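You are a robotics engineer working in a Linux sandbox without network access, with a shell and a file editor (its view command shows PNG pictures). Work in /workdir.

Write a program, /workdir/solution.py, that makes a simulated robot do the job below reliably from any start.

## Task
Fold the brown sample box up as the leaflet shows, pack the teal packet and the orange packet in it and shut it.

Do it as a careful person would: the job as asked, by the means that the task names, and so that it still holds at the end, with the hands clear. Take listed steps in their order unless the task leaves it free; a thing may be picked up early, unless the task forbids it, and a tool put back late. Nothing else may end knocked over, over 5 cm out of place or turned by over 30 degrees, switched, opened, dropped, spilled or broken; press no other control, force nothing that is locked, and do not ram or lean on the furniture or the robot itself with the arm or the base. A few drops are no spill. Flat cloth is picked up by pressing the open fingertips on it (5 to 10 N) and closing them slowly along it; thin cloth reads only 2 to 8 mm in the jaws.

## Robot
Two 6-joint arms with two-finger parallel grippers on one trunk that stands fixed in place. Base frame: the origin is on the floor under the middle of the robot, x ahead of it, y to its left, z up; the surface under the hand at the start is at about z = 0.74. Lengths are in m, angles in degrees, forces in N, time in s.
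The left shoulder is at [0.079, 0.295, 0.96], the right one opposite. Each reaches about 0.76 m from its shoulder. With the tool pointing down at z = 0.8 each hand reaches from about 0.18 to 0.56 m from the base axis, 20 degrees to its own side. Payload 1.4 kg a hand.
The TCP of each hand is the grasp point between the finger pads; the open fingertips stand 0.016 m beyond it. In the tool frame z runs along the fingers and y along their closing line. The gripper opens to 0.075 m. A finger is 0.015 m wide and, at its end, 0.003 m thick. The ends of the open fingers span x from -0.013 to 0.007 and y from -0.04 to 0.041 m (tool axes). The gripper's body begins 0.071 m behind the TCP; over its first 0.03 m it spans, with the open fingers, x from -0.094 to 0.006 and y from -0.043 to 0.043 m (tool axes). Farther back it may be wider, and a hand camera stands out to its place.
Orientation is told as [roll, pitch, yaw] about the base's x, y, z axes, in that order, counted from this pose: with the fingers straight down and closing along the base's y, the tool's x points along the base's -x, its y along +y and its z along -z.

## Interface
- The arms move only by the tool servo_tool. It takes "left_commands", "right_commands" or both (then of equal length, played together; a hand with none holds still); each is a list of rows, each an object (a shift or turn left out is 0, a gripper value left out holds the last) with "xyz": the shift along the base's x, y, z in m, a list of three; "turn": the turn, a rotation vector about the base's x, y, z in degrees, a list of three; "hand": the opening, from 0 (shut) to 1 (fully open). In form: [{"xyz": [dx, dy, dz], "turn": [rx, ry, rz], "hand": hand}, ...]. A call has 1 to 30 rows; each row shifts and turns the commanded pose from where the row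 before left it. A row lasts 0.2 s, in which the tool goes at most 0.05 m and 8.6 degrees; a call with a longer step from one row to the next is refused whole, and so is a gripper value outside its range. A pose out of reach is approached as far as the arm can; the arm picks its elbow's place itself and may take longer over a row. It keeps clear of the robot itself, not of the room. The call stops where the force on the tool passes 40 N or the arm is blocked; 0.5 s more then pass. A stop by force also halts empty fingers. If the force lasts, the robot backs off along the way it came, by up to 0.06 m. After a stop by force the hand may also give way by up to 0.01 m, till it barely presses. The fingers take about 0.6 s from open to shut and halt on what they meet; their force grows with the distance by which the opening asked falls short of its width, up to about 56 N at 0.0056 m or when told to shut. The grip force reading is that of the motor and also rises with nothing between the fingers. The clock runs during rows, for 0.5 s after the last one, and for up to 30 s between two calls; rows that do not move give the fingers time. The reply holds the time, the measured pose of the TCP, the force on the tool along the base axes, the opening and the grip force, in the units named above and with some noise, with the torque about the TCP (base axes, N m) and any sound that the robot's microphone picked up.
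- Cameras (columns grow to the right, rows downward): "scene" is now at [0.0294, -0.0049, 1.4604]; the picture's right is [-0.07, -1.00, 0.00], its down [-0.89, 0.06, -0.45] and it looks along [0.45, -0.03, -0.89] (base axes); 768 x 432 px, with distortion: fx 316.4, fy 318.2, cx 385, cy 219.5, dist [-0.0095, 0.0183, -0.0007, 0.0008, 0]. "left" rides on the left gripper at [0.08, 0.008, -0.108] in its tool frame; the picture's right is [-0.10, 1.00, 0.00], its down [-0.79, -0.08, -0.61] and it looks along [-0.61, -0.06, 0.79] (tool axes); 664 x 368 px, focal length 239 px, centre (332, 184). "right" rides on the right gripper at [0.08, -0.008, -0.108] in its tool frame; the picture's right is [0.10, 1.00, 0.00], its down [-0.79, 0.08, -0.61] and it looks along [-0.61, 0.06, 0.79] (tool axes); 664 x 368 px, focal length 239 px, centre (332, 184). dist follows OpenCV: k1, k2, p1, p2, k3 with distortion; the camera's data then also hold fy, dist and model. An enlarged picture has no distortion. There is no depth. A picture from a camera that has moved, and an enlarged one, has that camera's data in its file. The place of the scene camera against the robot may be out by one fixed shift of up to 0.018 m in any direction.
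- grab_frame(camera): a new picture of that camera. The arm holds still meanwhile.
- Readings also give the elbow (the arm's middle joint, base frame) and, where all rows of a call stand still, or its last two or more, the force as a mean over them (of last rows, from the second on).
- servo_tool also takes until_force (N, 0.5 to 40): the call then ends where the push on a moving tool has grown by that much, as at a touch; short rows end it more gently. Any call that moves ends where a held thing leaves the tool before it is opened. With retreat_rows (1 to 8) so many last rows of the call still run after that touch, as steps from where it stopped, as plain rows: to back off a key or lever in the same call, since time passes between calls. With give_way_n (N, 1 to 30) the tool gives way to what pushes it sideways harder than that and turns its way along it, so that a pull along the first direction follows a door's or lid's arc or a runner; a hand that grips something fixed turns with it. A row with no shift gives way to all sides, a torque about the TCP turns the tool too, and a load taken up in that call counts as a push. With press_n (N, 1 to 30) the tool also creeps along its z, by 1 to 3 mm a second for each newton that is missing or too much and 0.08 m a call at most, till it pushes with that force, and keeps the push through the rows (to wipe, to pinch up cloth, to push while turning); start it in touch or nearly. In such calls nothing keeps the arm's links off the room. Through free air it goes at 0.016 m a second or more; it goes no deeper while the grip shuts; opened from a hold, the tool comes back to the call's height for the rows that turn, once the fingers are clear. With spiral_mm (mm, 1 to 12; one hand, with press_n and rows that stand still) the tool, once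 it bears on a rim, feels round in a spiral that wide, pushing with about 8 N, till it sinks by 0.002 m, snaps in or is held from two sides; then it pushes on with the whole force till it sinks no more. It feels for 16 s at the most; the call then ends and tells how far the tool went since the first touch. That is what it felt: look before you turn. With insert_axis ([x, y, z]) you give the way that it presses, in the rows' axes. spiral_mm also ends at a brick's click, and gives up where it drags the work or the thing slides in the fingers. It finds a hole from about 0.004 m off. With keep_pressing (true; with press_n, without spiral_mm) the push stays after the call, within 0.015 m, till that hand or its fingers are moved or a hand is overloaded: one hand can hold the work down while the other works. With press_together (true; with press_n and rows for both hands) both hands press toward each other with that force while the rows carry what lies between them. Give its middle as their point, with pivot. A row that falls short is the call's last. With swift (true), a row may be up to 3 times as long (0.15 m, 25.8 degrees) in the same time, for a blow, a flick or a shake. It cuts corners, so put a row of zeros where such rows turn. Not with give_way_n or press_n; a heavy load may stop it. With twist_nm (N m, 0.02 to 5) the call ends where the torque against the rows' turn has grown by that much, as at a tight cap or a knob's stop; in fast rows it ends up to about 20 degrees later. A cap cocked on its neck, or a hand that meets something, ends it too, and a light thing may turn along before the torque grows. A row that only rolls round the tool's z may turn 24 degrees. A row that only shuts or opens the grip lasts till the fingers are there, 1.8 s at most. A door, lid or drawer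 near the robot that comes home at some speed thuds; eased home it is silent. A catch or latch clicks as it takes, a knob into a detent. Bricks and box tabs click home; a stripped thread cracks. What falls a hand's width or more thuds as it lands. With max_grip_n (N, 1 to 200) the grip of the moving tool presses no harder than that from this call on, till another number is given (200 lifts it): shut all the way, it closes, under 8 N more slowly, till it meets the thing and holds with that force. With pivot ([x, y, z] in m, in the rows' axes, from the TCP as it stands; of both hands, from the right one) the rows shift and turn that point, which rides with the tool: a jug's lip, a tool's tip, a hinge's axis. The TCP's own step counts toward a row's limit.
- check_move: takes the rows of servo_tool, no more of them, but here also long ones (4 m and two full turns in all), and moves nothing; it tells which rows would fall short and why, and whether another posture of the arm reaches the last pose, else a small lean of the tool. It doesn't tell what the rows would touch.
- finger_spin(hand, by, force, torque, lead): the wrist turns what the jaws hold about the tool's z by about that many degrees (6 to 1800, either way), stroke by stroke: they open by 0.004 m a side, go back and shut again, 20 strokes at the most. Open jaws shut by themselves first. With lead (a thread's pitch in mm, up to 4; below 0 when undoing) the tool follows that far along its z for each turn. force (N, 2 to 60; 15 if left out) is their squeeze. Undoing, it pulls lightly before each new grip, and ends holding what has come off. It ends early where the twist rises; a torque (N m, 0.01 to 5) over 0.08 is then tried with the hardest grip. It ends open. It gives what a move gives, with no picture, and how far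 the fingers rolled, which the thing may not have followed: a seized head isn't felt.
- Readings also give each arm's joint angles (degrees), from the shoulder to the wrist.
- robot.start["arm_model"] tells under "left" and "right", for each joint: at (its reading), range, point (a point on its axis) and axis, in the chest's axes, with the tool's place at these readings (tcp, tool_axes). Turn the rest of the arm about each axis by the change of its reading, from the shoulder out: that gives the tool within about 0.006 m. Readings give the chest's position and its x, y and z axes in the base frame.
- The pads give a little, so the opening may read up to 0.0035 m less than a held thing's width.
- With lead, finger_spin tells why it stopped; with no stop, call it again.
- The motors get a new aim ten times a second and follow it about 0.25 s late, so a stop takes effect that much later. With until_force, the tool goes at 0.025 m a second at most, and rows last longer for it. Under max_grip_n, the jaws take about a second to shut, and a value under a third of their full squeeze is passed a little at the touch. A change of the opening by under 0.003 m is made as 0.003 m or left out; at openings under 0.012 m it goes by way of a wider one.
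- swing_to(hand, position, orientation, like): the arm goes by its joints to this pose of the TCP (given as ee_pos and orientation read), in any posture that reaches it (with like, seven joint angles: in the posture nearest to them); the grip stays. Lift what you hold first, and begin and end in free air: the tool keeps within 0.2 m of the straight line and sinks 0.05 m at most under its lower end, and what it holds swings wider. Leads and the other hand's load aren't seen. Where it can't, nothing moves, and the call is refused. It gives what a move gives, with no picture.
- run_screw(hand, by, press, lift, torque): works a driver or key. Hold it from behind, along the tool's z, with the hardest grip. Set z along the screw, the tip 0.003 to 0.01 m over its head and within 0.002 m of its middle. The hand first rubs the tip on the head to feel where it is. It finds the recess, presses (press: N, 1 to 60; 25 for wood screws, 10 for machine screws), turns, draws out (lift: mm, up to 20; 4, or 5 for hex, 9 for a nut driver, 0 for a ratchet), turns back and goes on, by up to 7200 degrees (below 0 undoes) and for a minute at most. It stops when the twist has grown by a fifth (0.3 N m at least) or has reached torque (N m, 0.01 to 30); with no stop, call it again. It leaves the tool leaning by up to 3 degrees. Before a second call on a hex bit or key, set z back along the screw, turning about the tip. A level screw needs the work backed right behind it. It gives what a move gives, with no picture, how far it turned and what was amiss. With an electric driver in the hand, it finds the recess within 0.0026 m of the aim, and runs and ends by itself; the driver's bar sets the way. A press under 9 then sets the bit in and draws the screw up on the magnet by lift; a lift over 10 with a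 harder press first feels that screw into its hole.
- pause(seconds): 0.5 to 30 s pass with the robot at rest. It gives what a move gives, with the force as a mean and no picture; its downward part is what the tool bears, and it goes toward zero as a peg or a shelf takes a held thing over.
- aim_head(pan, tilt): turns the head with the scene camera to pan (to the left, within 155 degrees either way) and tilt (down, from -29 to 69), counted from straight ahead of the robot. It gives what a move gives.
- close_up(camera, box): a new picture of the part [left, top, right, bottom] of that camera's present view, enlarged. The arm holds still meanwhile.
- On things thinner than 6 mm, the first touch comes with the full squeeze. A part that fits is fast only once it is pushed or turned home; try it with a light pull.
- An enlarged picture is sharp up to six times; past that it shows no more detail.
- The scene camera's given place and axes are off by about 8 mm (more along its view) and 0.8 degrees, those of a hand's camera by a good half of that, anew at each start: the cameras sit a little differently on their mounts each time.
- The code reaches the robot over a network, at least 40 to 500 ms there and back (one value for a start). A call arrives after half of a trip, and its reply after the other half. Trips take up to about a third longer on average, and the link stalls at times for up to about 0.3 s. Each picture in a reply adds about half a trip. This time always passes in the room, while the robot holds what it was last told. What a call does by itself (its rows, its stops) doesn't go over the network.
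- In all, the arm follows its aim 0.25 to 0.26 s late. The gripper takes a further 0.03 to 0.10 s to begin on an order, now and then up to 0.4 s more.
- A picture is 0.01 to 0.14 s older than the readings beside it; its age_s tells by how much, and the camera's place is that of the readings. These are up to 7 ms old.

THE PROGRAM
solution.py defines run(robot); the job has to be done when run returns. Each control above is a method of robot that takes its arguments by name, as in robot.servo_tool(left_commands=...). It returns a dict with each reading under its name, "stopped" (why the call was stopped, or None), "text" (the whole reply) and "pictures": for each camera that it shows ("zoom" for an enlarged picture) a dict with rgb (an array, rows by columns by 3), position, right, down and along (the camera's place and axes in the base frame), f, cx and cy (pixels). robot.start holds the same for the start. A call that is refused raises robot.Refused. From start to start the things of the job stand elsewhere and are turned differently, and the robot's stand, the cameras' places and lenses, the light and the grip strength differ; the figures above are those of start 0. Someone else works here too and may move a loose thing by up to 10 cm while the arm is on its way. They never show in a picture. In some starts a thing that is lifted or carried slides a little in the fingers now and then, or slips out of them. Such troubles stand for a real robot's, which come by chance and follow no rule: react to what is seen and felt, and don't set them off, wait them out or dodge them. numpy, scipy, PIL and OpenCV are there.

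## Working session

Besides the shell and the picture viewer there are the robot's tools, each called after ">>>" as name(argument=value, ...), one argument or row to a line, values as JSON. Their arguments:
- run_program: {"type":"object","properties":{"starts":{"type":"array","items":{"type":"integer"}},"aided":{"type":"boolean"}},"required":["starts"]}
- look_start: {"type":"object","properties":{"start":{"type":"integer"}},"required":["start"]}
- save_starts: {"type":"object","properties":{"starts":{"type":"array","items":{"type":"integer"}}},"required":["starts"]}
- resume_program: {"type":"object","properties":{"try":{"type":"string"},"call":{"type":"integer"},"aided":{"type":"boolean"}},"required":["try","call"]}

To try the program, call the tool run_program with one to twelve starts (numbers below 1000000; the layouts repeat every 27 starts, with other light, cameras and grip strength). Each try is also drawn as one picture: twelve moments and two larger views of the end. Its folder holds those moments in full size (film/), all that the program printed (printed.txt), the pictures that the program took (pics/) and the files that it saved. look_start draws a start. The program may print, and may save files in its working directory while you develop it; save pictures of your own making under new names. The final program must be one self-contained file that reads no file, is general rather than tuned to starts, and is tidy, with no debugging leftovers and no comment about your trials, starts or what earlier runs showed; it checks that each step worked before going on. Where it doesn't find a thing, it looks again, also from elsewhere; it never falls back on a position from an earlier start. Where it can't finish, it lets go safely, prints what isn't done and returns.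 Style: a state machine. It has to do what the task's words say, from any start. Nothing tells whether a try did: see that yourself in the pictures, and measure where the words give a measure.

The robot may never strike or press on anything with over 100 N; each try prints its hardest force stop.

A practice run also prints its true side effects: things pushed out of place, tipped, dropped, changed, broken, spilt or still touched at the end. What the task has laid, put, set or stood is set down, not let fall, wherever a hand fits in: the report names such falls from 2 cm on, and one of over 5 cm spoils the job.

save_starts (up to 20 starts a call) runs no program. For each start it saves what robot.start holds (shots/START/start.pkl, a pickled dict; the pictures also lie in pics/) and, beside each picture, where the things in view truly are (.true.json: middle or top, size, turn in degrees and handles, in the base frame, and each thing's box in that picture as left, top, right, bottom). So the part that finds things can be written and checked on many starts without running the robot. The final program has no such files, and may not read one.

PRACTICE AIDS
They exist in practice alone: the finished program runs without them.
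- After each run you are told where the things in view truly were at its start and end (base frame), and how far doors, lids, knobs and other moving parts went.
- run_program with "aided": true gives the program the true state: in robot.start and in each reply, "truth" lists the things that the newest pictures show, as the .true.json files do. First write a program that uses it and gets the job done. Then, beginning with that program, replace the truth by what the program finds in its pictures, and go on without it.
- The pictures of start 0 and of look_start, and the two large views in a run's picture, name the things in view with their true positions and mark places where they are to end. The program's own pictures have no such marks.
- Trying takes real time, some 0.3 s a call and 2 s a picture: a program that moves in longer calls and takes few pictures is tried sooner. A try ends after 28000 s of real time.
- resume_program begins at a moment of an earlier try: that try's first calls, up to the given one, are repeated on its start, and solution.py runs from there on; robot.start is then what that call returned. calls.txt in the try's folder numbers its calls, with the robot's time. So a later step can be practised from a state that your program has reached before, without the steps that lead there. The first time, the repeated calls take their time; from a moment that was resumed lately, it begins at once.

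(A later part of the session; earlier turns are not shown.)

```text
truly, at the start (base frame, m): brown sample box middle [0.372, -0.024, 0.741], turned -61.0 degrees; teal packet middle [0.271, 0.182, 0.749], turned -41.0 degrees; brown sample box inside top [0.373, -0.023, 0.743], turned -61.0 degrees; orange packet middle [0.385, 0.163, 0.749], turned 124.0 degrees; brown sample box front wall middle [0.297, -0.066, 0.741], turned to -0.0 degrees (shut 90.0, open 0.0); brown sample box wall top middle [0.273, -0.079, 0.741], turned to -0.0 degrees (shut 90.0, open 0.0); brown sample box right front ear middle [0.342, -0.15, 0.741], turned to -0.0 degrees (shut 90.0, open 0.0); brown sample box inner wall middle [0.25, -0.093, 0.741], turned to 0.0 degrees (shut 90.0, open 0.0); brown sample box right side middle [0.419, -0.107, 0.741], turned to -0.0 degrees (shut 90.0, open 0.0); brown sample box left front ear middle [0.249, 0.016, 0.741], turned to -0.0 degrees (shut 90.0, open 0.0); brown sample box left side middle [0.325, 0.059, 0.741], turned to -0.0 degrees (shut 90.0, open 0.0); spool of white cord middle [0.45, 0.26, 0.763], turned -180.0 degrees; brown sample box back wall middle [0.447, 0.018, 0.741], turned to -0.0 degrees (shut 90.0, open 0.0); brown sample box right back ear middle [0.493, -0.065, 0.741], turned to 0.0 degrees (shut 90.0, open 0.0); brown sample box left back ear middle [0.399, 0.101, 0.741], turned to 0.0 degrees (shut 90.0, open 0.0); brown sample box left lid wing middle [0.478, 0.133, 0.741], turned to 0.0 degrees (shut 90.0, open 0.0)
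truly, at the end (base frame, m): brown sample box middle [0.389, -0.111, 0.741], turned -149.0 degrees; blue shorts middle [0.494, 0.531, 0.773], its own corners (two of the hem, then the upper outer ends) [[0.448, 0.541, 0.741], [0.457, 0.412, 0.741], [0.561, 0.413, 0.746], [0.587, 0.561, 0.742]], the middle of its top edge [0.514, 0.455, 0.741], 18% lying open; spool of white cord middle [0.45, 0.26, 0.763], turned -180.0 degrees; brown sample box right back ear middle [0.382, -0.184, 0.765], turned to 89.5 degrees (shut 90.0, open 0.0); brown sample box right lid wing middle [0.337, -0.148, 0.773], turned to 99.6 degrees (shut 90.0, open 0.0); brown sample box right side middle [0.328, -0.148, 0.766], turned to 90.8 degrees (shut 90.0, open 0.0); brown sample box back wall middle [0.422, -0.165, 0.766], turned to 87.4 degrees (shut 90.0, open 0.0); brown sample box lid middle [0.393, -0.117, 0.79], turned to 92.0 degrees (shut 90.0, open 0.0)
truly, parts that move: brown sample box front wall turns from 90 (shut) to 0 (open) degrees: -0 at the start, -0 to 90.9 on the way, 89.4 at the end; brown sample box wall top turns from 90 (shut) to 0 (open) degrees: -0 at the start, -0 to 97.7 on the way, 83.5 at the end; brown sample box right front ear turns from 90 (shut) to 0 (open) degrees: -0 at the start, -13.1 to 150.5 on the way, 89.6 at the end; brown sample box inner wall turns from 90 (shut) to 0 (open) degrees: 0 at the start, 0 to 108.4 on the way, 95.6 at the end; brown sample box right side turns from 90 (shut) to 0 (open) degrees: -0 at the start, -0 to 142.7 on the way, 90.8 at the end; brown sample box left front ear turns from 90 (shut) to 0 (open) degrees: -0 at the start, -14.4 to 155.5 on the way, 89.6 at the end; brown sample box left side turns from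 90 (shut) to 0 (open) degrees: -0 at the start, -0 to 143.3 on the way, 89.1 at the end; brown sample box back wall turns from 90 (shut) to 0 (open) degrees: -0 at the start, -0.8 to 90.5 on the way, 87.4 at the end
TROUBLE [886] pack: a move was cut short (stopped in row 12 (left hand): the held thing left the tool; the commanded pose is now the measured one) ['bring', 'travel', 'new', 'drive', 'play', 'after_stop']
TRUE [89.4, 83.5, 95.6, 87.4, 92.0, 87.6] [[37.0, 10.0, 11.0], [-24.0, 9.0, 11.0]]
END 1029 real=2608 survey calibrate first_sidex5 second_side square_sidex2 turn_earx4 raise_front lock_front raise_back raise_wingx2 square_wing lay_flat bend_flap bend_lid packx2 recover pack draw_near pack shut press_home finish | ('(392,-108) yaw -147.8 b=90 l=89 fl=90 w+=98 w-=100', 'gape', np.float64(0.8))

start 64: the program ran to its end; ended at 1869 s after 969 calls; force stops 0; side effects: none; picture: runs/094_start64/film.png
truly, at the start (base frame, m): brown sample box middle [0.393, -0.089, 0.741], turned -123.0 degrees; teal packet middle [0.322, 0.123, 0.749], turned 130.0 degrees; brown sample box inside top [0.394, -0.089, 0.743], turned -123.0 degrees; orange packet middle [0.487, 0.155, 0.749], turned 6.0 degrees; blue shorts middle [0.494, 0.53, 0.773], its own corners (two of the hem, then the upper outer ends) [[0.448, 0.541, 0.741], [0.457, 0.412, 0.741], [0.562, 0.412, 0.746], [0.587, 0.561, 0.742]], the middle of its top edge [0.514, 0.455, 0.741], 18% lying open; spool of white cord middle [0.45, 0.26, 0.763], turned 180.0 degrees; brown sample box right back ear middle [0.412, -0.215, 0.741], turned to 0.0 degrees (shut 90.0, open 0.0); brown sample box right side middle [0.341, -0.169, 0.741], turned to -0.0 degrees (shut 90.0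, open 0.0); brown sample box right lid wing middle [0.488, -0.252, 0.741], turned to 0.0 degrees (shut 90.0, open 0.0); brown sample box right front ear middle [0.267, -0.121, 0.741], turned to -0.0 degrees (shut 90.0, open 0.0); brown sample box back wall middle [0.465, -0.135, 0.741], turned to -0.0 degrees (shut 90.0, open 0.0)
truly, at the end (base frame, m): brown sample box middle [0.374, -0.078, 0.741], turned -151.0 degrees; blue shorts middle [0.494, 0.53, 0.773], its own corners (two of the hem, then the upper outer ends) [[0.448, 0.541, 0.741], [0.457, 0.412, 0.741], [0.562, 0.412, 0.746], [0.587, 0.561, 0.742]], the middle of its top edge [0.514, 0.455, 0.741], 18% lying open; spool of white cord middle [0.45, 0.26, 0.763], turned 180.0 degrees; brown sample box right back ear middle [0.363, -0.151, 0.766], turned to 89.4 degrees (shut 90.0, open 0.0); brown sample box right lid wing middle [0.321, -0.113, 0.773], turned to 102.5 degrees (shut 90.0, open 0.0); brown sample box right side middle [0.311, -0.113, 0.766], turned to 89.7 degrees (shut 90.0, open 0.0)
truly, parts that move: brown sample box right back ear turns from 90 (shut) to 0 (open) degrees: 0 at the start, -11.6 to 151.9 on the way, 89.4 at the end; brown sample box right side turns from 90 (shut) to 0 (open) degrees: -0 at the start, -0 to 141.9 on the way, 89.7 at the end; brown sample box right lid wing turns from 90 (shut) to 0 (open) degrees: 0 at the start, 0 to 172 on the way, 102.5 at the end; brown sample box right front ear turns from 90 (shut) to 0 (open) degrees: -0 at the start, -11.3 to 150.9 on the way, 89.6 at the end; brown sample box back wall turns from 90 (shut) to 0 (open) degrees: -0 at the start, -0.8 to 90.5 on the way, 87.4 at the end; brown sample box left side turns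 from 90 (shut) to 0 (open) degrees: -0 at the start, -0 to 141.4 on the way, 89.4 at the end; brown sample box left front ear turns from 90 (shut) to 0 (open) degrees: -0 at the start, -10.3 to 154.2 on the way, 89.6 at the end; brown sample box front wall turns from 90 (shut) to 0 (open) degrees: -0 at the start, -0 to 91.2 on the way, 89.5 at the end
TRUE [89.5, 80.8, 98.2, 87.4, 92.0, 87.5] [[37.0, 2.0, 11.0], [-21.0, 4.0, 11.0]]
END 969 real=2639 survey calibrate first_sidex3 second_side square_sidex2 turn_earx4 raise_front lock_front raise_back raise_wingx2 square_wing lay_flat bend_flap bend_lid packx2 shut press_home finish | ('(383,-79) yaw -150.7 b=90 l=88 fl=90 w+=104 w-=103', 'gape', np.float64(1.4))

start 65: the program ran to its end; ended at 2029 s after 1000 calls; force stops 0; side effects: none; picture: runs/094_start65/film.png
truly, at the start (base frame, m): brown sample box middle [0.458, -0.091, 0.741], turned -76.0 degrees; teal packet middle [0.525, 0.123, 0.749], turned 29.0 degrees; brown sample box inside top [0.46, -0.091, 0.743], turned -76.0 degrees; orange packet middle [0.68, 0.1, 0.749], turned -12.0 degrees; brown sample box inner wall middle [0.322, -0.124, 0.741], turned to -0.0 degrees (shut 90.0, open 0.0); brown sample box wall top middle [0.348, -0.118, 0.741], turned to -0.0 degrees (shut 90.0, open 0.0); brown sample box front wall middle [0.375, -0.111, 0.741], turned to -0.0 degrees (shut 90.0, open 0.0); brown sample box right front ear middle [0.396, -0.204, 0.741], turned to -0.0 degrees (shut 90.0, open 0.0); brown sample box left front ear middle [0.351, -0.019, 0.741], turned to -0.0 degrees (shut 90.0, open 0.0); brown sample box right side middle [0.481, -0.184, 0.741], turned to -0.0 degrees (shut 90.0, open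 0.0); brown sample box left side middle [0.436, 0.002, 0.741], turned to -0.0 degrees (shut 90.0, open 0.0); brown sample box back wall middle [0.542, -0.071, 0.741], turned to -0.0 degrees (shut 90.0, open 0.0); brown sample box right back ear middle [0.564, -0.164, 0.741], turned to 0.0 degrees (shut 90.0, open 0.0); brown sample box left back ear middle [0.519, 0.022, 0.741], turned to 0.0 degrees (shut 90.0, open 0.0); brown sample box lid middle [0.62, -0.052, 0.741], turned to -0.0 degrees (shut 90.0, open 0.0); brown sample box right lid wing middle [0.642, -0.134, 0.741], turned to 0.0 degrees (shut 90.0, open 0.0)
truly, at the end (base frame, m): brown sample box middle [0.432, -0.113, 0.741], turned -164.0 degrees; blue shorts middle [0.594, 0.48, 0.773], its own corners (two of the hem, then the upper outer ends) [[0.548, 0.491, 0.741], [0.557, 0.362, 0.741], [0.662, 0.362, 0.746], [0.687, 0.51, 0.742]], the middle of its top edge [0.614, 0.405, 0.741], 18% lying open; brown sample box right back ear middle [0.405, -0.182, 0.766], turned to 89.4 degrees (shut 90.0, open 0.0); brown sample box right lid wing middle [0.372, -0.135, 0.773], turned to 100.0 degrees (shut 90.0, open 0.0); brown sample box back wall middle [0.449, -0.173, 0.766], turned to 87.4 degrees (shut 90.0, open 0.0); brown sample box right side middle [0.363, -0.133, 0.766], turned to 89.2 degrees (shut 90.0, open 0.0)
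truly, parts that move: brown sample box inner wall turns from 90 (shut) to 0 (open) degrees: -0 at the start, -0 to 111 on the way, 98.1 at the end; brown sample box wall top turns from 90 (shut) to 0 (open) degrees: -0 at the start, -0 to 98.2 on the way, 80.9 at the end; brown sample box front wall turns from 90 (shut) to 0 (open) degrees: -0 at the start, -0.3 to 90.8 on the way, 89.5 at the end; brown sample box right front ear turns from 90 (shut) to 0 (open) degrees: -0 at the start, -14.1 to 151.5 on the way, 89.6 at the end; brown sample box left front ear turns from 90 (shut) to 0 (open) degrees: -0 at the start, -17.3 to 151.2 on the way, 89.6 at the end; brown sample box right side turns from 90 (shut) to 0 (open) degrees: -0 at the start, -0 to 143.2 on the way, 89.2 at the end; brown sample box left side turns from 90 (shut) to 0 (open) degrees: -0 at the start, -0 to 144.1 on the way, 89.2 at the end; brown sample box back wall turns from 90 (shut) to 0 (open) degrees: -0 at the start, -1 to 90.6 on the way, 87.4 at the end
TRUE [89.5, 80.9, 98.1, 87.4, 91.9, 87.7] [[21.0, 10.0, 11.0], [-37.0, 8.0, 11.0]]
END 1000 real=2727 survey calibrate first_sidex3 second_side square_sidex2 turn_earx4 raise_front lock_front raise_back raise_wingx2 square_wing lay_flat bend_flap bend_lid packx2 draw_near pack draw_near pack shut press_home finish | ('(424,-116) yaw -164.0 b=90 l=88 fl=90 w+=103 w-=104', 'gape', np.float64(2.4))

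start 67: the program ran to its end; ended at 2282 s after 1163 calls; force stops 0; side effects: none; picture: runs/094_start67/film.png
truly, at the start (base frame, m): brown sample box middle [0.469, -0.024, 0.741], turned -106.0 degrees; teal packet middle [0.388, 0.238, 0.749], turned 107.0 degrees; brown sample box inside top [0.471, -0.025, 0.743], turned -106.0 degrees; orange packet middle [0.502, 0.137, 0.749], turned 89.0 degrees; brown sample box left front ear middle [0.41, 0.091, 0.741], turned to -0.0 degrees (shut 90.0, open 0.0); brown sample box inner wall middle [0.334, 0.014, 0.741], turned to 0.0 degrees (shut 90.0, open 0.0); brown sample box wall top middle [0.36, 0.006, 0.741], turned to -0.0 degrees (shut 90.0, open 0.0); brown sample box front wall middle [0.386, -0.001, 0.741], turned to -0.0 degrees (shut 90.0, open 0.0); spool of white cord middle [0.45, 0.31, 0.763], turned -180.0 degrees; brown sample box left side middle [0.495, 0.068, 0.741], turned to -0.0 degrees (shut 90.0, open 0.0); brown sample box right front ear middle [0.359, -0.093, 0.741], turned to -0.0 degrees (shut 90.0, open 0.0); brown sample box left back ear middle [0.577, 0.045, 0.741], turned to 0.0 degrees (shut 90.0, open 0.0); brown sample box right side middle [0.443, -0.116, 0.741], turned to -0.0 degrees (shut 90.0, open 0.0); brown sample box back wall middle [0.552, -0.047, 0.741], turned to -0.0 degrees (shut 90.0, open 0.0); brown sample box right back ear middle [0.525, -0.139, 0.741], turned to 0.0 degrees (shut 90.0, open 0.0)
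truly, at the end (base frame, m): brown sample box middle [0.381, -0.028, 0.741], turned -30.0 degrees; blue shorts middle [0.494, 0.581, 0.773], its own corners (two of the hem, then the upper outer ends) [[0.448, 0.591, 0.741], [0.457, 0.462, 0.741], [0.561, 0.463, 0.746], [0.587, 0.611, 0.742]], the middle of its top edge [0.514, 0.505, 0.741], 18% lying open; spool of white cord middle [0.45, 0.31, 0.763], turned -180.0 degrees
truly, parts that move: brown sample box left front ear turns from 90 (shut) to 0 (open) degrees: -0 at the start, -12.3 to 155.7 on the way, 89.6 at the end; brown sample box inner wall turns from 90 (shut) to 0 (open) degrees: 0 at the start, 0 to 118.7 on the way, 98.4 at the end; brown sample box wall top turns from 90 (shut) to 0 (open) degrees: -0 at the start, -0 to 80.9 on the way, 80.6 at the end; brown sample box front wall turns from 90 (shut) to 0 (open) degrees: -0 at the start, -0 to 91.5 on the way, 89.5 at the end; brown sample box left side turns from 90 (shut) to 0 (open) degrees: -0 at the start, -0 to 142.3 on the way, 89.3 at the end; brown sample box right front ear turns from 90 (shut) to 0 (open) degrees: -0 at the start, -11.8 to 150.7 on the way, 89.6 at the end; brown sample box left back ear turns from 90 (shut) to 0 (open) degrees: 0 at the start, -12.5 to 157.4 on the way, 89.9 at the end; brown sample box right side turns from 90 (shut) to 0 (open) degrees: -0 at the start, -0 to 142.1 on the way, 89.3 at the end
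TROUBLE [475] lock_front: the tabs did not click home ['press_tabs']
TROUBLE [566] lock_front: the tabs did not click home ['press_tabs']
TRUE [89.5, 80.6, 98.4, 87.4, 92.1, 87.5] [[26.0, 4.0, 11.0], [-34.0, 9.0, 11.0]]
END 1163 real=3286 survey calibrate first_sidex3 second_side square_sidex2 turn_earx4 raise_front lock_front recover lock_front recover raise_front press_front raise_back raise_wingx2 square_wing lay_flat square_wing lay_flat bend_flap bend_lid packx2 draw_near pack shut press_home finish | ('(386,-32) yaw -30.2 b=92 l=86 fl=90 w+=104 w-=104', 'gape', np.float64(1.5))

start 73: the program ran to its end; ended at 2845 s after 1428 calls; force stops 1, the hardest at 43 N; side effects: sample box lid is still touched; picture: runs/094_start73/film.png
truly, at the start (base frame, m): brown sample box middle [0.267, -0.008, 0.741], turned -96.0 degrees; teal packet middle [0.292, 0.201, 0.749], turned 68.0 degrees; brown sample box inside top [0.268, -0.008, 0.743], turned -96.0 degrees; orange packet middle [0.509, 0.177, 0.749], turned 118.0 degrees; spool of white cord middle [0.4, 0.26, 0.763], turned 180.0 degrees; brown sample box right back ear middle [0.342, -0.112, 0.741], turned to 0.0 degrees (shut 90.0, open 0.0); brown sample box back wall middle [0.352, -0.017, 0.741], turned to -0.0 degrees (shut 90.0, open 0.0); brown sample box right side middle [0.257, -0.103, 0.741], turned to -0.0 degrees (shut 90.0, open 0.0); brown sample box right lid wing middle [0.426, -0.109, 0.741], turned to 0.0 degrees (shut 90.0, open 0.0); brown sample box lid middle [0.432, -0.025, 0.741], turned to -0.0 degrees (shut 90.0, open 0.0); brown sample box left back ear middle [0.361, 0.078, 0.741], turned to 0.0 degrees (shut 90.0, open 0.0); brown sample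 box right front ear middle [0.17, -0.094, 0.741], turned to -0.0 degrees (shut 90.0, open 0.0); brown sample box front wall middle [0.181, 0.001, 0.741], turned to -0.0 degrees (shut 90.0, open 0.0); brown sample box left side middle [0.276, 0.087, 0.741], turned to -0.0 degrees (shut 90.0, open 0.0); brown sample box left lid wing middle [0.443, 0.059, 0.741], turned to 0.0 degrees (shut 90.0, open 0.0); brown sample box lid flap middle [0.507, -0.033, 0.741], turned to 0.0 degrees (shut 90.0, open 0.0)
truly, at the end (base frame, m): brown sample box middle [0.412, 0.056, 0.741], turned -179.0 degrees; teal packet middle [0.384, 0.051, 0.752], turned -180.0 degrees; orange packet middle [0.44, 0.048, 0.752], turned 0.0 degrees; brown sample box lid middle [0.412, 0.024, 0.828], turned to 58.6 degrees (shut 90.0, open 0.0); brown sample box wall top middle [0.411, 0.115, 0.79], turned to 80.7 degrees (shut 90.0, open 0.0); brown sample box front wall middle [0.411, 0.118, 0.766], turned to 89.5 degrees (shut 90.0, open 0.0); brown sample box lid flap middle [0.411, 0.078, 0.855], turned to 84.7 degrees (shut 90.0, open 0.0); brown sample box right lid wing middle [0.348, 0.037, 0.818], turned to 102.2 degrees (shut 90.0, open 0.0); brown sample box inner wall middle [0.411, 0.111, 0.767], turned to 98.3 degrees (shut 90.0, open 0.0); brown sample box left lid wing middle [0.476, 0.038, 0.818], turned to 99.5 degrees (shut 90.0, open 0.0); brown sample box back wall middle [0.412, -0.011, 0.765], turned to 76.5 degrees (shut 90.0, open 0.0); brown sample box right back ear middle [0.368, -0.003, 0.765], turned to 89.4 degrees (shut 90.0, open 0.0); brown sample box left back ear middle [0.457, -0.002, 0.766], turned to 88.7 degrees (shut 90.0, open 0.0); brown sample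 box right side middle [0.34, 0.055, 0.766], turned to 90.7 degrees (shut 90.0, open 0.0); spool of white cord middle [0.4, 0.26, 0.763], turned 180.0 degrees; brown sample box left side middle [0.483, 0.057, 0.766], turned to 89.6 degrees (shut 90.0, open 0.0)
truly, parts that move: brown sample box right back ear turns from 90 (shut) to 0 (open) degrees: 0 at the start, -14.6 to 154.1 on the way, 89.4 at the end; brown sample box back wall turns from 90 (shut) to 0 (open) degrees: -0 at the start, -1.6 to 90.5 on the way, 76.5 at the end; brown sample box right side turns from 90 (shut) to 0 (open) degrees: -0 at the start, -0 to 143.3 on the way, 90.7 at the end; brown sample box right lid wing turns from 90 (shut) to 0 (open) degrees: 0 at the start, 0 to 172 on the way, 102.2 at the end; brown sample box lid turns from 90 (shut) to 0 (open) degrees: -0 at the start, -0.2 to 93.1 on the way, 58.6 at the end; brown sample box left back ear turns from 90 (shut) to 0 (open) degrees: 0 at the start, -11.8 to 158.5 on the way, 88.7 at the end; brown sample box right front ear turns from 90 (shut) to 0 (open) degrees: -0 at the start, -14.3 to 147.5 on the way, 89.6 at the end; brown sample box front wall turns from 90 (shut) to 0 (open) degrees: -0 at the start, -0 to 91.7 on the way, 89.5 at the end
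TROUBLE [482] lock_front: the tabs did not click home ['press_tabs']
TROUBLE [571] lock_front: a move was cut short (stopped in row 4 (right hand): the force on the tool passed its limit at 43 N (the readings are from after the stop); the comman ['press_tabs', 'new', 'squeeze', 'grip', 'play', 'after_stop']
TROUBLE [666] lock_front: the tabs did not click home ['press_tabs']
TROUBLE [1222] shut: the lid has sprung open []
TROUBLE [1293] shut: the lid has sprung open []
TROUBLE [1358] shut: the lid has sprung open []
TROUBLE [1428] shut: the lid has sprung open []
TRUE [89.5, 80.7, 98.3, 76.5, 58.6, 84.7] [[32.0, 13.0, 10.0], [-23.0, 17.0, 10.0]]
END 1428 real=4185 survey calibrate first_sidex3 second_side square_sidex2 turn_earx4 raise_front lock_front recover lock_front recover lock_front recover lock_front raise_back raise_wingx2 square_wing lay_flat bend_flap bend_lid packx2 draw_near pack shut recover shut recover shut recover shut | ('(416,65) yaw -178.4 b=78 l=58 fl=90 w+=101 w-=99', 'gape', np.float64(43.9))

start 74: the program ran to its end; ended at 1990 s after 1058 calls; force stops 0; side effects: none; picture: runs/094_start74/film.png
truly, at the start (base frame, m): brown sample box middle [0.476, -0.149, 0.741], turned -100.0 degrees; teal packet middle [0.585, 0.105, 0.749], turned 104.0 degrees; brown sample box inside top [0.478, -0.15, 0.743], turned -100.0 degrees; orange packet middle [0.398, 0.093, 0.749], turned -174.0 degrees; brown sample box right front ear middle [0.374, -0.229, 0.741], turned to -0.0 degrees (shut 90.0, open 0.0); brown sample box wall top middle [0.364, -0.131, 0.741], turned to -0.0 degrees (shut 90.0, open 0.0); brown sample box inner wall middle [0.338, -0.126, 0.741], turned to -0.0 degrees (shut 90.0, open 0.0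); brown sample box front wall middle [0.391, -0.135, 0.741], turned to -0.0 degrees (shut 90.0, open 0.0); brown sample box right side middle [0.46, -0.244, 0.741], turned to -0.0 degrees (shut 90.0, open 0.0); brown sample box left front ear middle [0.405, -0.041, 0.741], turned to -0.0 degrees (shut 90.0, open 0.0); blue shorts middle [0.594, 0.48, 0.773], its own corners (two of the hem, then the upper outer ends) [[0.548, 0.491, 0.741], [0.557, 0.362, 0.741], [0.662, 0.362, 0.746], [0.687, 0.51, 0.742]], the middle of its top edge [0.614, 0.405, 0.741], 18% lying open; brown sample box right back ear middle [0.544, -0.258, 0.741], turned to 0.0 degrees (shut 90.0, open 0.0); brown sample box left side middle [0.492, -0.055, 0.741], turned to -0.0 degrees (shut 90.0, open 0.0); brown sample box back wall middle [0.56, -0.164, 0.741], turned to -0.0 degrees (shut 90.0, open 0.0); brown sample box left back ear middle [0.576, -0.069, 0.741], turned to 0.0 degrees (shut 90.0, open 0.0); brown sample box right lid wing middle [0.629, -0.261, 0.741], turned to 0.0 degrees (shut 90.0, open 0.0)
truly, at the end (base frame, m): brown sample box middle [0.445, -0.077, 0.741], turned -148.0 degrees; blue shorts middle [0.594, 0.48, 0.773], its own corners (two of the hem, then the upper outer ends) [[0.548, 0.491, 0.741], [0.557, 0.362, 0.741], [0.662, 0.362, 0.746], [0.687, 0.51, 0.742]], the middle of its top edge [0.614, 0.405, 0.741], 18% lying open; brown sample box right back ear middle [0.439, -0.151, 0.766], turned to 89.4 degrees (shut 90.0, open 0.0)
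truly, parts that move: brown sample box right front ear turns from 90 (shut) to 0 (open) degrees: -0 at the start, -12.5 to 151.9 on the way, 89.6 at the end; brown sample box wall top turns from 90 (shut) to 0 (open) degrees: -0 at the start, -0 to 98.3 on the way, 80.2 at the end; brown sample box inner wall turns from 90 (shut) to 0 (open) degrees: -0 at the start, -0 to 111.4 on the way, 98.8 at the end; brown sample box front wall turns from 90 (shut) to 0 (open) degrees: -0 at the start, -1 to 90.8 on the way, 89.5 at the end; brown sample box right side turns from 90 (shut) to 0 (open) degrees: -0 at the start, -0 to 142.4 on the way, 89.2 at the end; brown sample box left front ear turns from 90 (shut) to 0 (open) degrees: -0 at the start, -18.8 to 154.6 on the way, 89.6 at the end; brown sample box right back ear turns from 90 (shut) to 0 (open) degrees: 0 at the start, -12.8 to 153.1 on the way, 89.4 at the end; brown sample box left side turns from 90 (shut) to 0 (open) degrees: -0 at the start, -0 to 144.7 on the way, 89.2 at the end
TRUE [89.5, 80.2, 98.8, 87.4, 92.7, 86.9] [[26.0, 9.0, 11.0], [-34.0, 10.0, 11.0]]
END 1058 real=2749 survey calibrate first_sidex2 second_side square_sidex2 turn_earx5 raise_front lock_front raise_back raise_wingx2 square_wing lay_flat bend_flap bend_lid pack draw_near pack draw_near pack draw_near packx2 shut press_home finish | ('(443,-80) yaw -147.6 b=90 l=89 fl=90 w+=103 w-=99', 'gape', np.float64(0.7))

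start 76: the program ran to its end; ended at 1622 s after 848 calls; force stops 0; side effects: none; picture: runs/094_start76/film.png
truly, at the start (base frame, m): brown sample box middle [0.385, -0.028, 0.741], turned -98.0 degrees; teal packet middle [0.303, 0.211, 0.749], turned 120.0 degrees; brown sample box inside top [0.386, -0.028, 0.743], turned -98.0 degrees; orange packet middle [0.445, 0.185, 0.749], turned 98.0 degrees; spool of white cord middle [0.45, 0.31, 0.763], turned 180.0 degrees; brown sample box left front ear middle [0.311, 0.078, 0.741], turned to -0.0 degrees (shut 90.0, open 0.0); brown sample box left side middle [0.397, 0.067, 0.741], turned to -0.0 degrees (shut 90.0, open 0.0); brown sample box left back ear middle [0.482, 0.055, 0.741], turned to 0.0 degrees (shut 90.0, open 0.0); brown sample box front wall middle [0.3, -0.017, 0.741], turned to -0.0 degrees (shut 90.0, open 0.0); brown sample box wall top middle [0.273, -0.013, 0.741], turned to -0.0 degrees (shut 90.0, open 0.0); brown sample box inner wall middle [0.246, -0.01, 0.741], turned to 0.0 degrees (shut 90.0, open 0.0); brown sample box back wall middle [0.47, -0.039, 0.741], turned to -0.0 degrees (shut 90.0, open 0.0); brown sample box left lid wing middle [0.563, 0.034, 0.741], turned to 0.0 degrees (shut 90.0, open 0.0); brown sample box right front ear middle [0.286, -0.111, 0.741], turned to -0.0 degrees (shut 90.0, open 0.0); brown sample box right side middle [0.372, -0.123, 0.741], turned to -0.0 degrees (shut 90.0, open 0.0); brown sample box lid middle [0.55, -0.05, 0.741], turned to -0.0 degrees (shut 90.0, open 0.0)
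truly, at the end (base frame, m): brown sample box middle [0.416, -0.062, 0.741], turned -34.0 degrees; blue shorts middle [0.494, 0.58, 0.773], its own corners (two of the hem, then the upper outer ends) [[0.449, 0.591, 0.741], [0.457, 0.462, 0.741], [0.562, 0.462, 0.746], [0.587, 0.611, 0.742]], the middle of its top edge [0.514, 0.505, 0.741], 18% lying open; spool of white cord middle [0.45, 0.31, 0.763], turned 180.0 degrees
truly, parts that move: brown sample box left front ear turns from 90 (shut) to 0 (open) degrees: -0 at the start, -11.9 to 157.5 on the way, 89.6 at the end; brown sample box left side turns from 90 (shut) to 0 (open) degrees: -0 at the start, -0 to 142.1 on the way, 89.5 at the end; brown sample box left back ear turns from 90 (shut) to 0 (open) degrees: 0 at the start, -12.2 to 150 on the way, 89.4 at the end; brown sample box front wall turns from 90 (shut) to 0 (open) degrees: -0 at the start, -0 to 91.4 on the way, 89.5 at the end; brown sample box wall top turns from 90 (shut) to 0 (open) degrees: -0 at the start, -0 to 97.8 on the way, 81.9 at the end; brown sample box inner wall turns from 90 (shut) to 0 (open) degrees: 0 at the start, 0 to 110.8 on the way, 97.2 at the end; brown sample box back wall turns from 90 (shut) to 0 (open) degrees: -0 at the start, -1.5 to 90.5 on the way, 87.5 at the end; brown sample box left lid wing turns from 90 (shut) to 0 (open) degrees: 0 at the start, 0 to 172 on the way, 102.7 at the end
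TRUE [89.5, 81.9, 97.2, 87.5, 93.7, 86.0] [[26.0, 3.0, 11.0], [-31.0, 2.0, 11.0]]
END 848 real=2295 survey calibrate first_sidex2 second_side square_sidex2 turn_earx4 raise_front lock_front raise_back raise_wingx2 square_wing lay_flat bend_flap bend_lid packx2 shut press_home finish | ('(420,-63) yaw -33.9 b=90 l=91 fl=90 w+=104 w-=104', 'gape', np.float64(-0.4))

start 77: the program ran to its end; ended at 1306 s after 699 calls; force stops 2, the hardest at 40 N; side effects: sample box is still touched; sample box front is still touched; sample box inner is still touched; sample box back is still touched; picture: runs/094_start77/film.png
truly, at the start (base frame, m): brown sample box middle [0.487, -0.067, 0.741], turned 58.0 degrees; teal packet middle [0.31, 0.184, 0.749], turned 74.0 degrees; brown sample box inside top [0.485, -0.066, 0.743], turned 58.0 degrees; orange packet middle [0.458, 0.167, 0.749], turned -11.0 degrees; spool of white cord middle [0.4, 0.26, 0.763], turned -180.0 degrees; brown sample box right lid wing middle [0.387, 0.094, 0.741], turned to 0.0 degrees (shut 90.0, open 0.0); brown sample box lid flap middle [0.28, 0.06, 0.741], turned to 0.0 degrees (shut 90.0, open 0.0); brown sample box right back ear middle [0.464, 0.059, 0.741], turned to 0.0 degrees (shut 90.0, open 0.0); brown sample box lid middle [0.345, 0.02, 0.741], turned to -0.0 degrees (shut 90.0, open 0.0); brown sample box back wall middle [0.414, -0.022, 0.741], turned to -0.0 degrees (shut 90.0, open 0.0); blue shorts middle [0.444, 0.531, 0.773], its own corners (two of the hem, then the upper outer ends) [[0.398, 0.541, 0.741], [0.407, 0.412, 0.741], [0.511, 0.413, 0.746], [0.537, 0.561, 0.742]], the middle of its top edge [0.464, 0.455, 0.741], 18% lying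 open; brown sample box right side middle [0.537, 0.015, 0.741], turned to -0.0 degrees (shut 90.0, open 0.0); brown sample box left lid wing middle [0.298, -0.05, 0.741], turned to 0.0 degrees (shut 90.0, open 0.0); brown sample box left back ear middle [0.364, -0.104, 0.741], turned to 0.0 degrees (shut 90.0, open 0.0); brown sample box left front ear middle [0.511, -0.194, 0.741], turned to -0.0 degrees (shut 90.0, open 0.0); brown sample box right front ear middle [0.611, -0.031, 0.741], turned to -0.0 degrees (shut 90.0, open 0.0)
truly, at the end (base frame, m): brown sample box middle [0.395, -0.162, 0.742], turned -136.0 degrees; teal packet middle [0.31, 0.184, 0.749], turned 74.0 degrees; brown sample box inside top [0.396, -0.163, 0.743], turned -136.0 degrees; orange packet middle [0.458, 0.167, 0.749], turned -11.0 degrees; brown sample box front wall middle [0.349, -0.115, 0.765], turned to 79.2 degrees (shut 90.0, open 0.0); brown sample box left front ear middle [0.385, -0.09, 0.767], turned to 88.6 degrees (shut 90.0, open 0.0); brown sample box inner wall middle [0.363, -0.129, 0.786], turned to 94.0 degrees (shut 90.0, open 0.0); brown sample box left back ear middle [0.469, -0.173, 0.766], turned to 86.5 degrees (shut 90.0, open 0.0); brown sample box back wall middle [0.455, -0.224, 0.741], turned to 0.0 degrees (shut 90.0, open 0.0); brown sample box wall top middle [0.347, -0.112, 0.792], turned to 29.6 degrees (shut 90.0, open 0.0); brown sample box right front ear middle [0.323, -0.15, 0.767], turned to 88.6 degrees (shut 90.0, open 0.0); brown sample box left side middle [0.447, -0.112, 0.766], turned to 87.8 degrees (shut 90.0, open 0.0); brown sample box lid middle [0.511, -0.281, 0.741], turned to 0.0 degrees (shut 90.0, open 0.0); brown sample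 box left lid wing middle [0.573, -0.224, 0.742], turned to 1.2 degrees (shut 90.0, open 0.0); brown sample box right back ear middle [0.401, -0.234, 0.766], turned to 96.3 degrees (shut 90.0, open 0.0); brown sample box right side middle [0.343, -0.213, 0.766], turned to 87.8 degrees (shut 90.0, open 0.0)
truly, parts that move: brown sample box right lid wing turns from 90 (shut) to 0 (open) degrees: 0 at the start, 0 to 1.6 on the way, 1.3 at the end; brown sample box lid flap turns from 90 (shut) to 0 (open) degrees: 0 at the start, 0 to 0.4 on the way, 0.4 at the end; brown sample box right back ear turns from 90 (shut) to 0 (open) degrees: 0 at the start, -11.8 to 161 on the way, 96.3 at the end; brown sample box lid turns from 90 (shut) to 0 (open) degrees: -0 at the start, -0.9 to 4 on the way, 0 at the end; brown sample box back wall turns from 90 (shut) to 0 (open) degrees: -0 at the start, -6.1 to 9.1 on the way, 0 at the end; brown sample box right side turns from 90 (shut) to 0 (open) degrees: -0 at the start, -0 to 141.9 on the way, 87.8 at the end; brown sample box left lid wing turns from 90 (shut) to 0 (open) degrees: 0 at the start, 0 to 1.6 on the way, 1.2 at the end; brown sample box left back ear turns from 90 (shut) to 0 (open) degrees: 0 at the start, -14.2 to 146.2 on the way, 86.5 at the end
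TROUBLE [346] turn_ear: the right fingers did not close on the back ear+ ['prepare', 'grasp', 'take', 'take']
TROUBLE [361] turn_ear: a move led out of reach ['prepare', 'grasp', 'take', 'take', 'travel', 'new', 'drive', 'play', 'after_shortfall']
TROUBLE [364] recover: a move was cut short (stopped in row 2 (right hand): the force on the tool passed its limit at 40 N (the readings are from after the stop); the comman ['free_hands', 'park', 'travel', 'new', 'drive', 'play', 'after_stop']
TROUBLE [532] lock_front: the inner wall did not fold down ['pinch_walls']
TROUBLE [589] lock_front: the inner wall did not fold down ['pinch_walls']
TROUBLE [650] lock_front: the inner wall did not fold down ['pinch_walls']
TROUBLE [699] lock_front: a move was cut short (stopped in row 1 (left hand): the force on the tool passed its limit at 40 N (the readings are from after the stop); the command ['new', 'insist', 'new', 'drive', 'play', 'after_stop']
TRUE [79.2, 29.6, 94.0, 0.0, 0.0, 0.4] [[-178.0, -299.0, 7.0], [-269.0, -181.0, 7.0]]
END 699 real=1788 survey calibrate first_sidex3 turn_round square_side turn_round first_side square_side turn_earx4 recover turn_ear recoverx2 turn_earx2 raise_front lock_front recover lock_front recover lock_front recover lock_front | ('(399,-152) yaw -134.3 s+=89 fe+=82 be+=98 s-=88 fe-=89 be-=89 f=49 t=39 i=41', 'gape', np.float64(180.0))

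start 80: the program ran to its end; ended at 1843 s after 1016 calls; force stops 0; side effects: none; picture: runs/094_start80/film.png
truly, at the start (base frame, m): brown sample box middle [0.472, -0.08, 0.741], turned 84.0 degrees; teal packet middle [0.3, 0.198, 0.749], turned 8.0 degrees; brown sample box inside top [0.471, -0.08, 0.743], turned 84.0 degrees; orange packet middle [0.539, 0.164, 0.749], turned -137.0 degrees; spool of white cord middle [0.45, 0.31, 0.763], turned 180.0 degrees; brown sample box right back ear middle [0.398, 0.024, 0.741], turned to 0.0 degrees (shut 90.0, open 0.0); brown sample box right lid wing middle [0.313, 0.022, 0.741], turned to 0.0 degrees (shut 90.0, open 0.0); brown sample box right side middle [0.483, 0.015, 0.741], turned to -0.0 degrees (shut 90.0, open 0.0); brown sample box lid middle [0.307, -0.062, 0.741], turned to -0.0 degrees (shut 90.0, open 0.0); brown sample box right front ear middle [0.569, 0.005, 0.741], turned to -0.0 degrees (shut 90.0, open 0.0); brown sample box back wall middle [0.387, -0.071, 0.741], turned to -0.0 degrees (shut 90.0, open 0.0); brown sample box lid flap middle [0.232, -0.054, 0.741], turned to 0.0 degrees (shut 90.0, open 0.0); brown sample box left back ear middle [0.377, -0.166, 0.741], turned to 0.0 degrees (shut 90.0, open 0.0); brown sample box left side middle [0.462, -0.175, 0.741], turned to -0.0 degrees (shut 90.0, open 0.0); blue shorts middle [0.494, 0.58, 0.773], its own corners (two of the hem, then the upper outer ends) [[0.449, 0.591, 0.741], [0.457, 0.462, 0.741], [0.562, 0.462, 0.746], [0.587, 0.611, 0.742]], the middle of its top edge [0.514, 0.505, 0.741], 18% lying open; brown sample box left lid wing middle [0.295, -0.146, 0.741], turned to 0.0 degrees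 (shut 90.0, open 0.0)
truly, at the end (base frame, m): brown sample box middle [0.385, -0.048, 0.741], turned -31.0 degrees; blue shorts middle [0.494, 0.58, 0.773], its own corners (two of the hem, then the upper outer ends) [[0.449, 0.591, 0.741], [0.457, 0.462, 0.741], [0.562, 0.462, 0.746], [0.587, 0.611, 0.742]], the middle of its top edge [0.514, 0.505, 0.741], 18% lying open; spool of white cord middle [0.45, 0.31, 0.763], turned 180.0 degrees
truly, parts that move: brown sample box right back ear turns from 90 (shut) to 0 (open) degrees: 0 at the start, -14.3 to 154.3 on the way, 89.4 at the end; brown sample box right lid wing turns from 90 (shut) to 0 (open) degrees: 0 at the start, 0 to 172 on the way, 100.1 at the end; brown sample box right side turns from 90 (shut) to 0 (open) degrees: -0 at the start, -0 to 143.1 on the way, 90 at the end; brown sample box lid turns from 90 (shut) to 0 (open) degrees: -0 at the start, -0.5 to 92.9 on the way, 92.1 at the end; brown sample box right front ear turns from 90 (shut) to 0 (open) degrees: -0 at the start, -14 to 149.8 on the way, 89.6 at the end; brown sample box back wall turns from 90 (shut) to 0 (open) degrees: -0 at the start, -0.8 to 90.6 on the way, 87.4 at the end; brown sample box lid flap turns from 90 (shut) to 0 (open) degrees: 0 at the start, 0 to 126.2 on the way, 87.5 at the end; brown sample box left back ear turns from 90 (shut) to 0 (open) degrees: 0 at the start, -12.3 to 157.6 on the way, 89.4 at the end
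TROUBLE [665] square_wing: a move led out of reach ['new', 'insist', 'new', 'drive', 'play', 'after_shortfall']
TRUE [89.5, 80.8, 98.2, 87.4, 92.1, 87.5] [[33.0, -7.0, 11.0], [-27.0, 4.0, 11.0]]
END 1016 real=2551 survey calibrate first_sidex2 turn_round square_side turn_round first_side square_side turn_earx4 raise_front lock_front raise_back raise_wingx2 square_wing recover lay_flat square_wing lay_flat bend_flap bend_lid packx2 shut press_home finish | ('(386,-42) yaw -29.9 b=90 l=89 fl=90 w+=104 w-=104', 'gape', np.float64(0.9))
```

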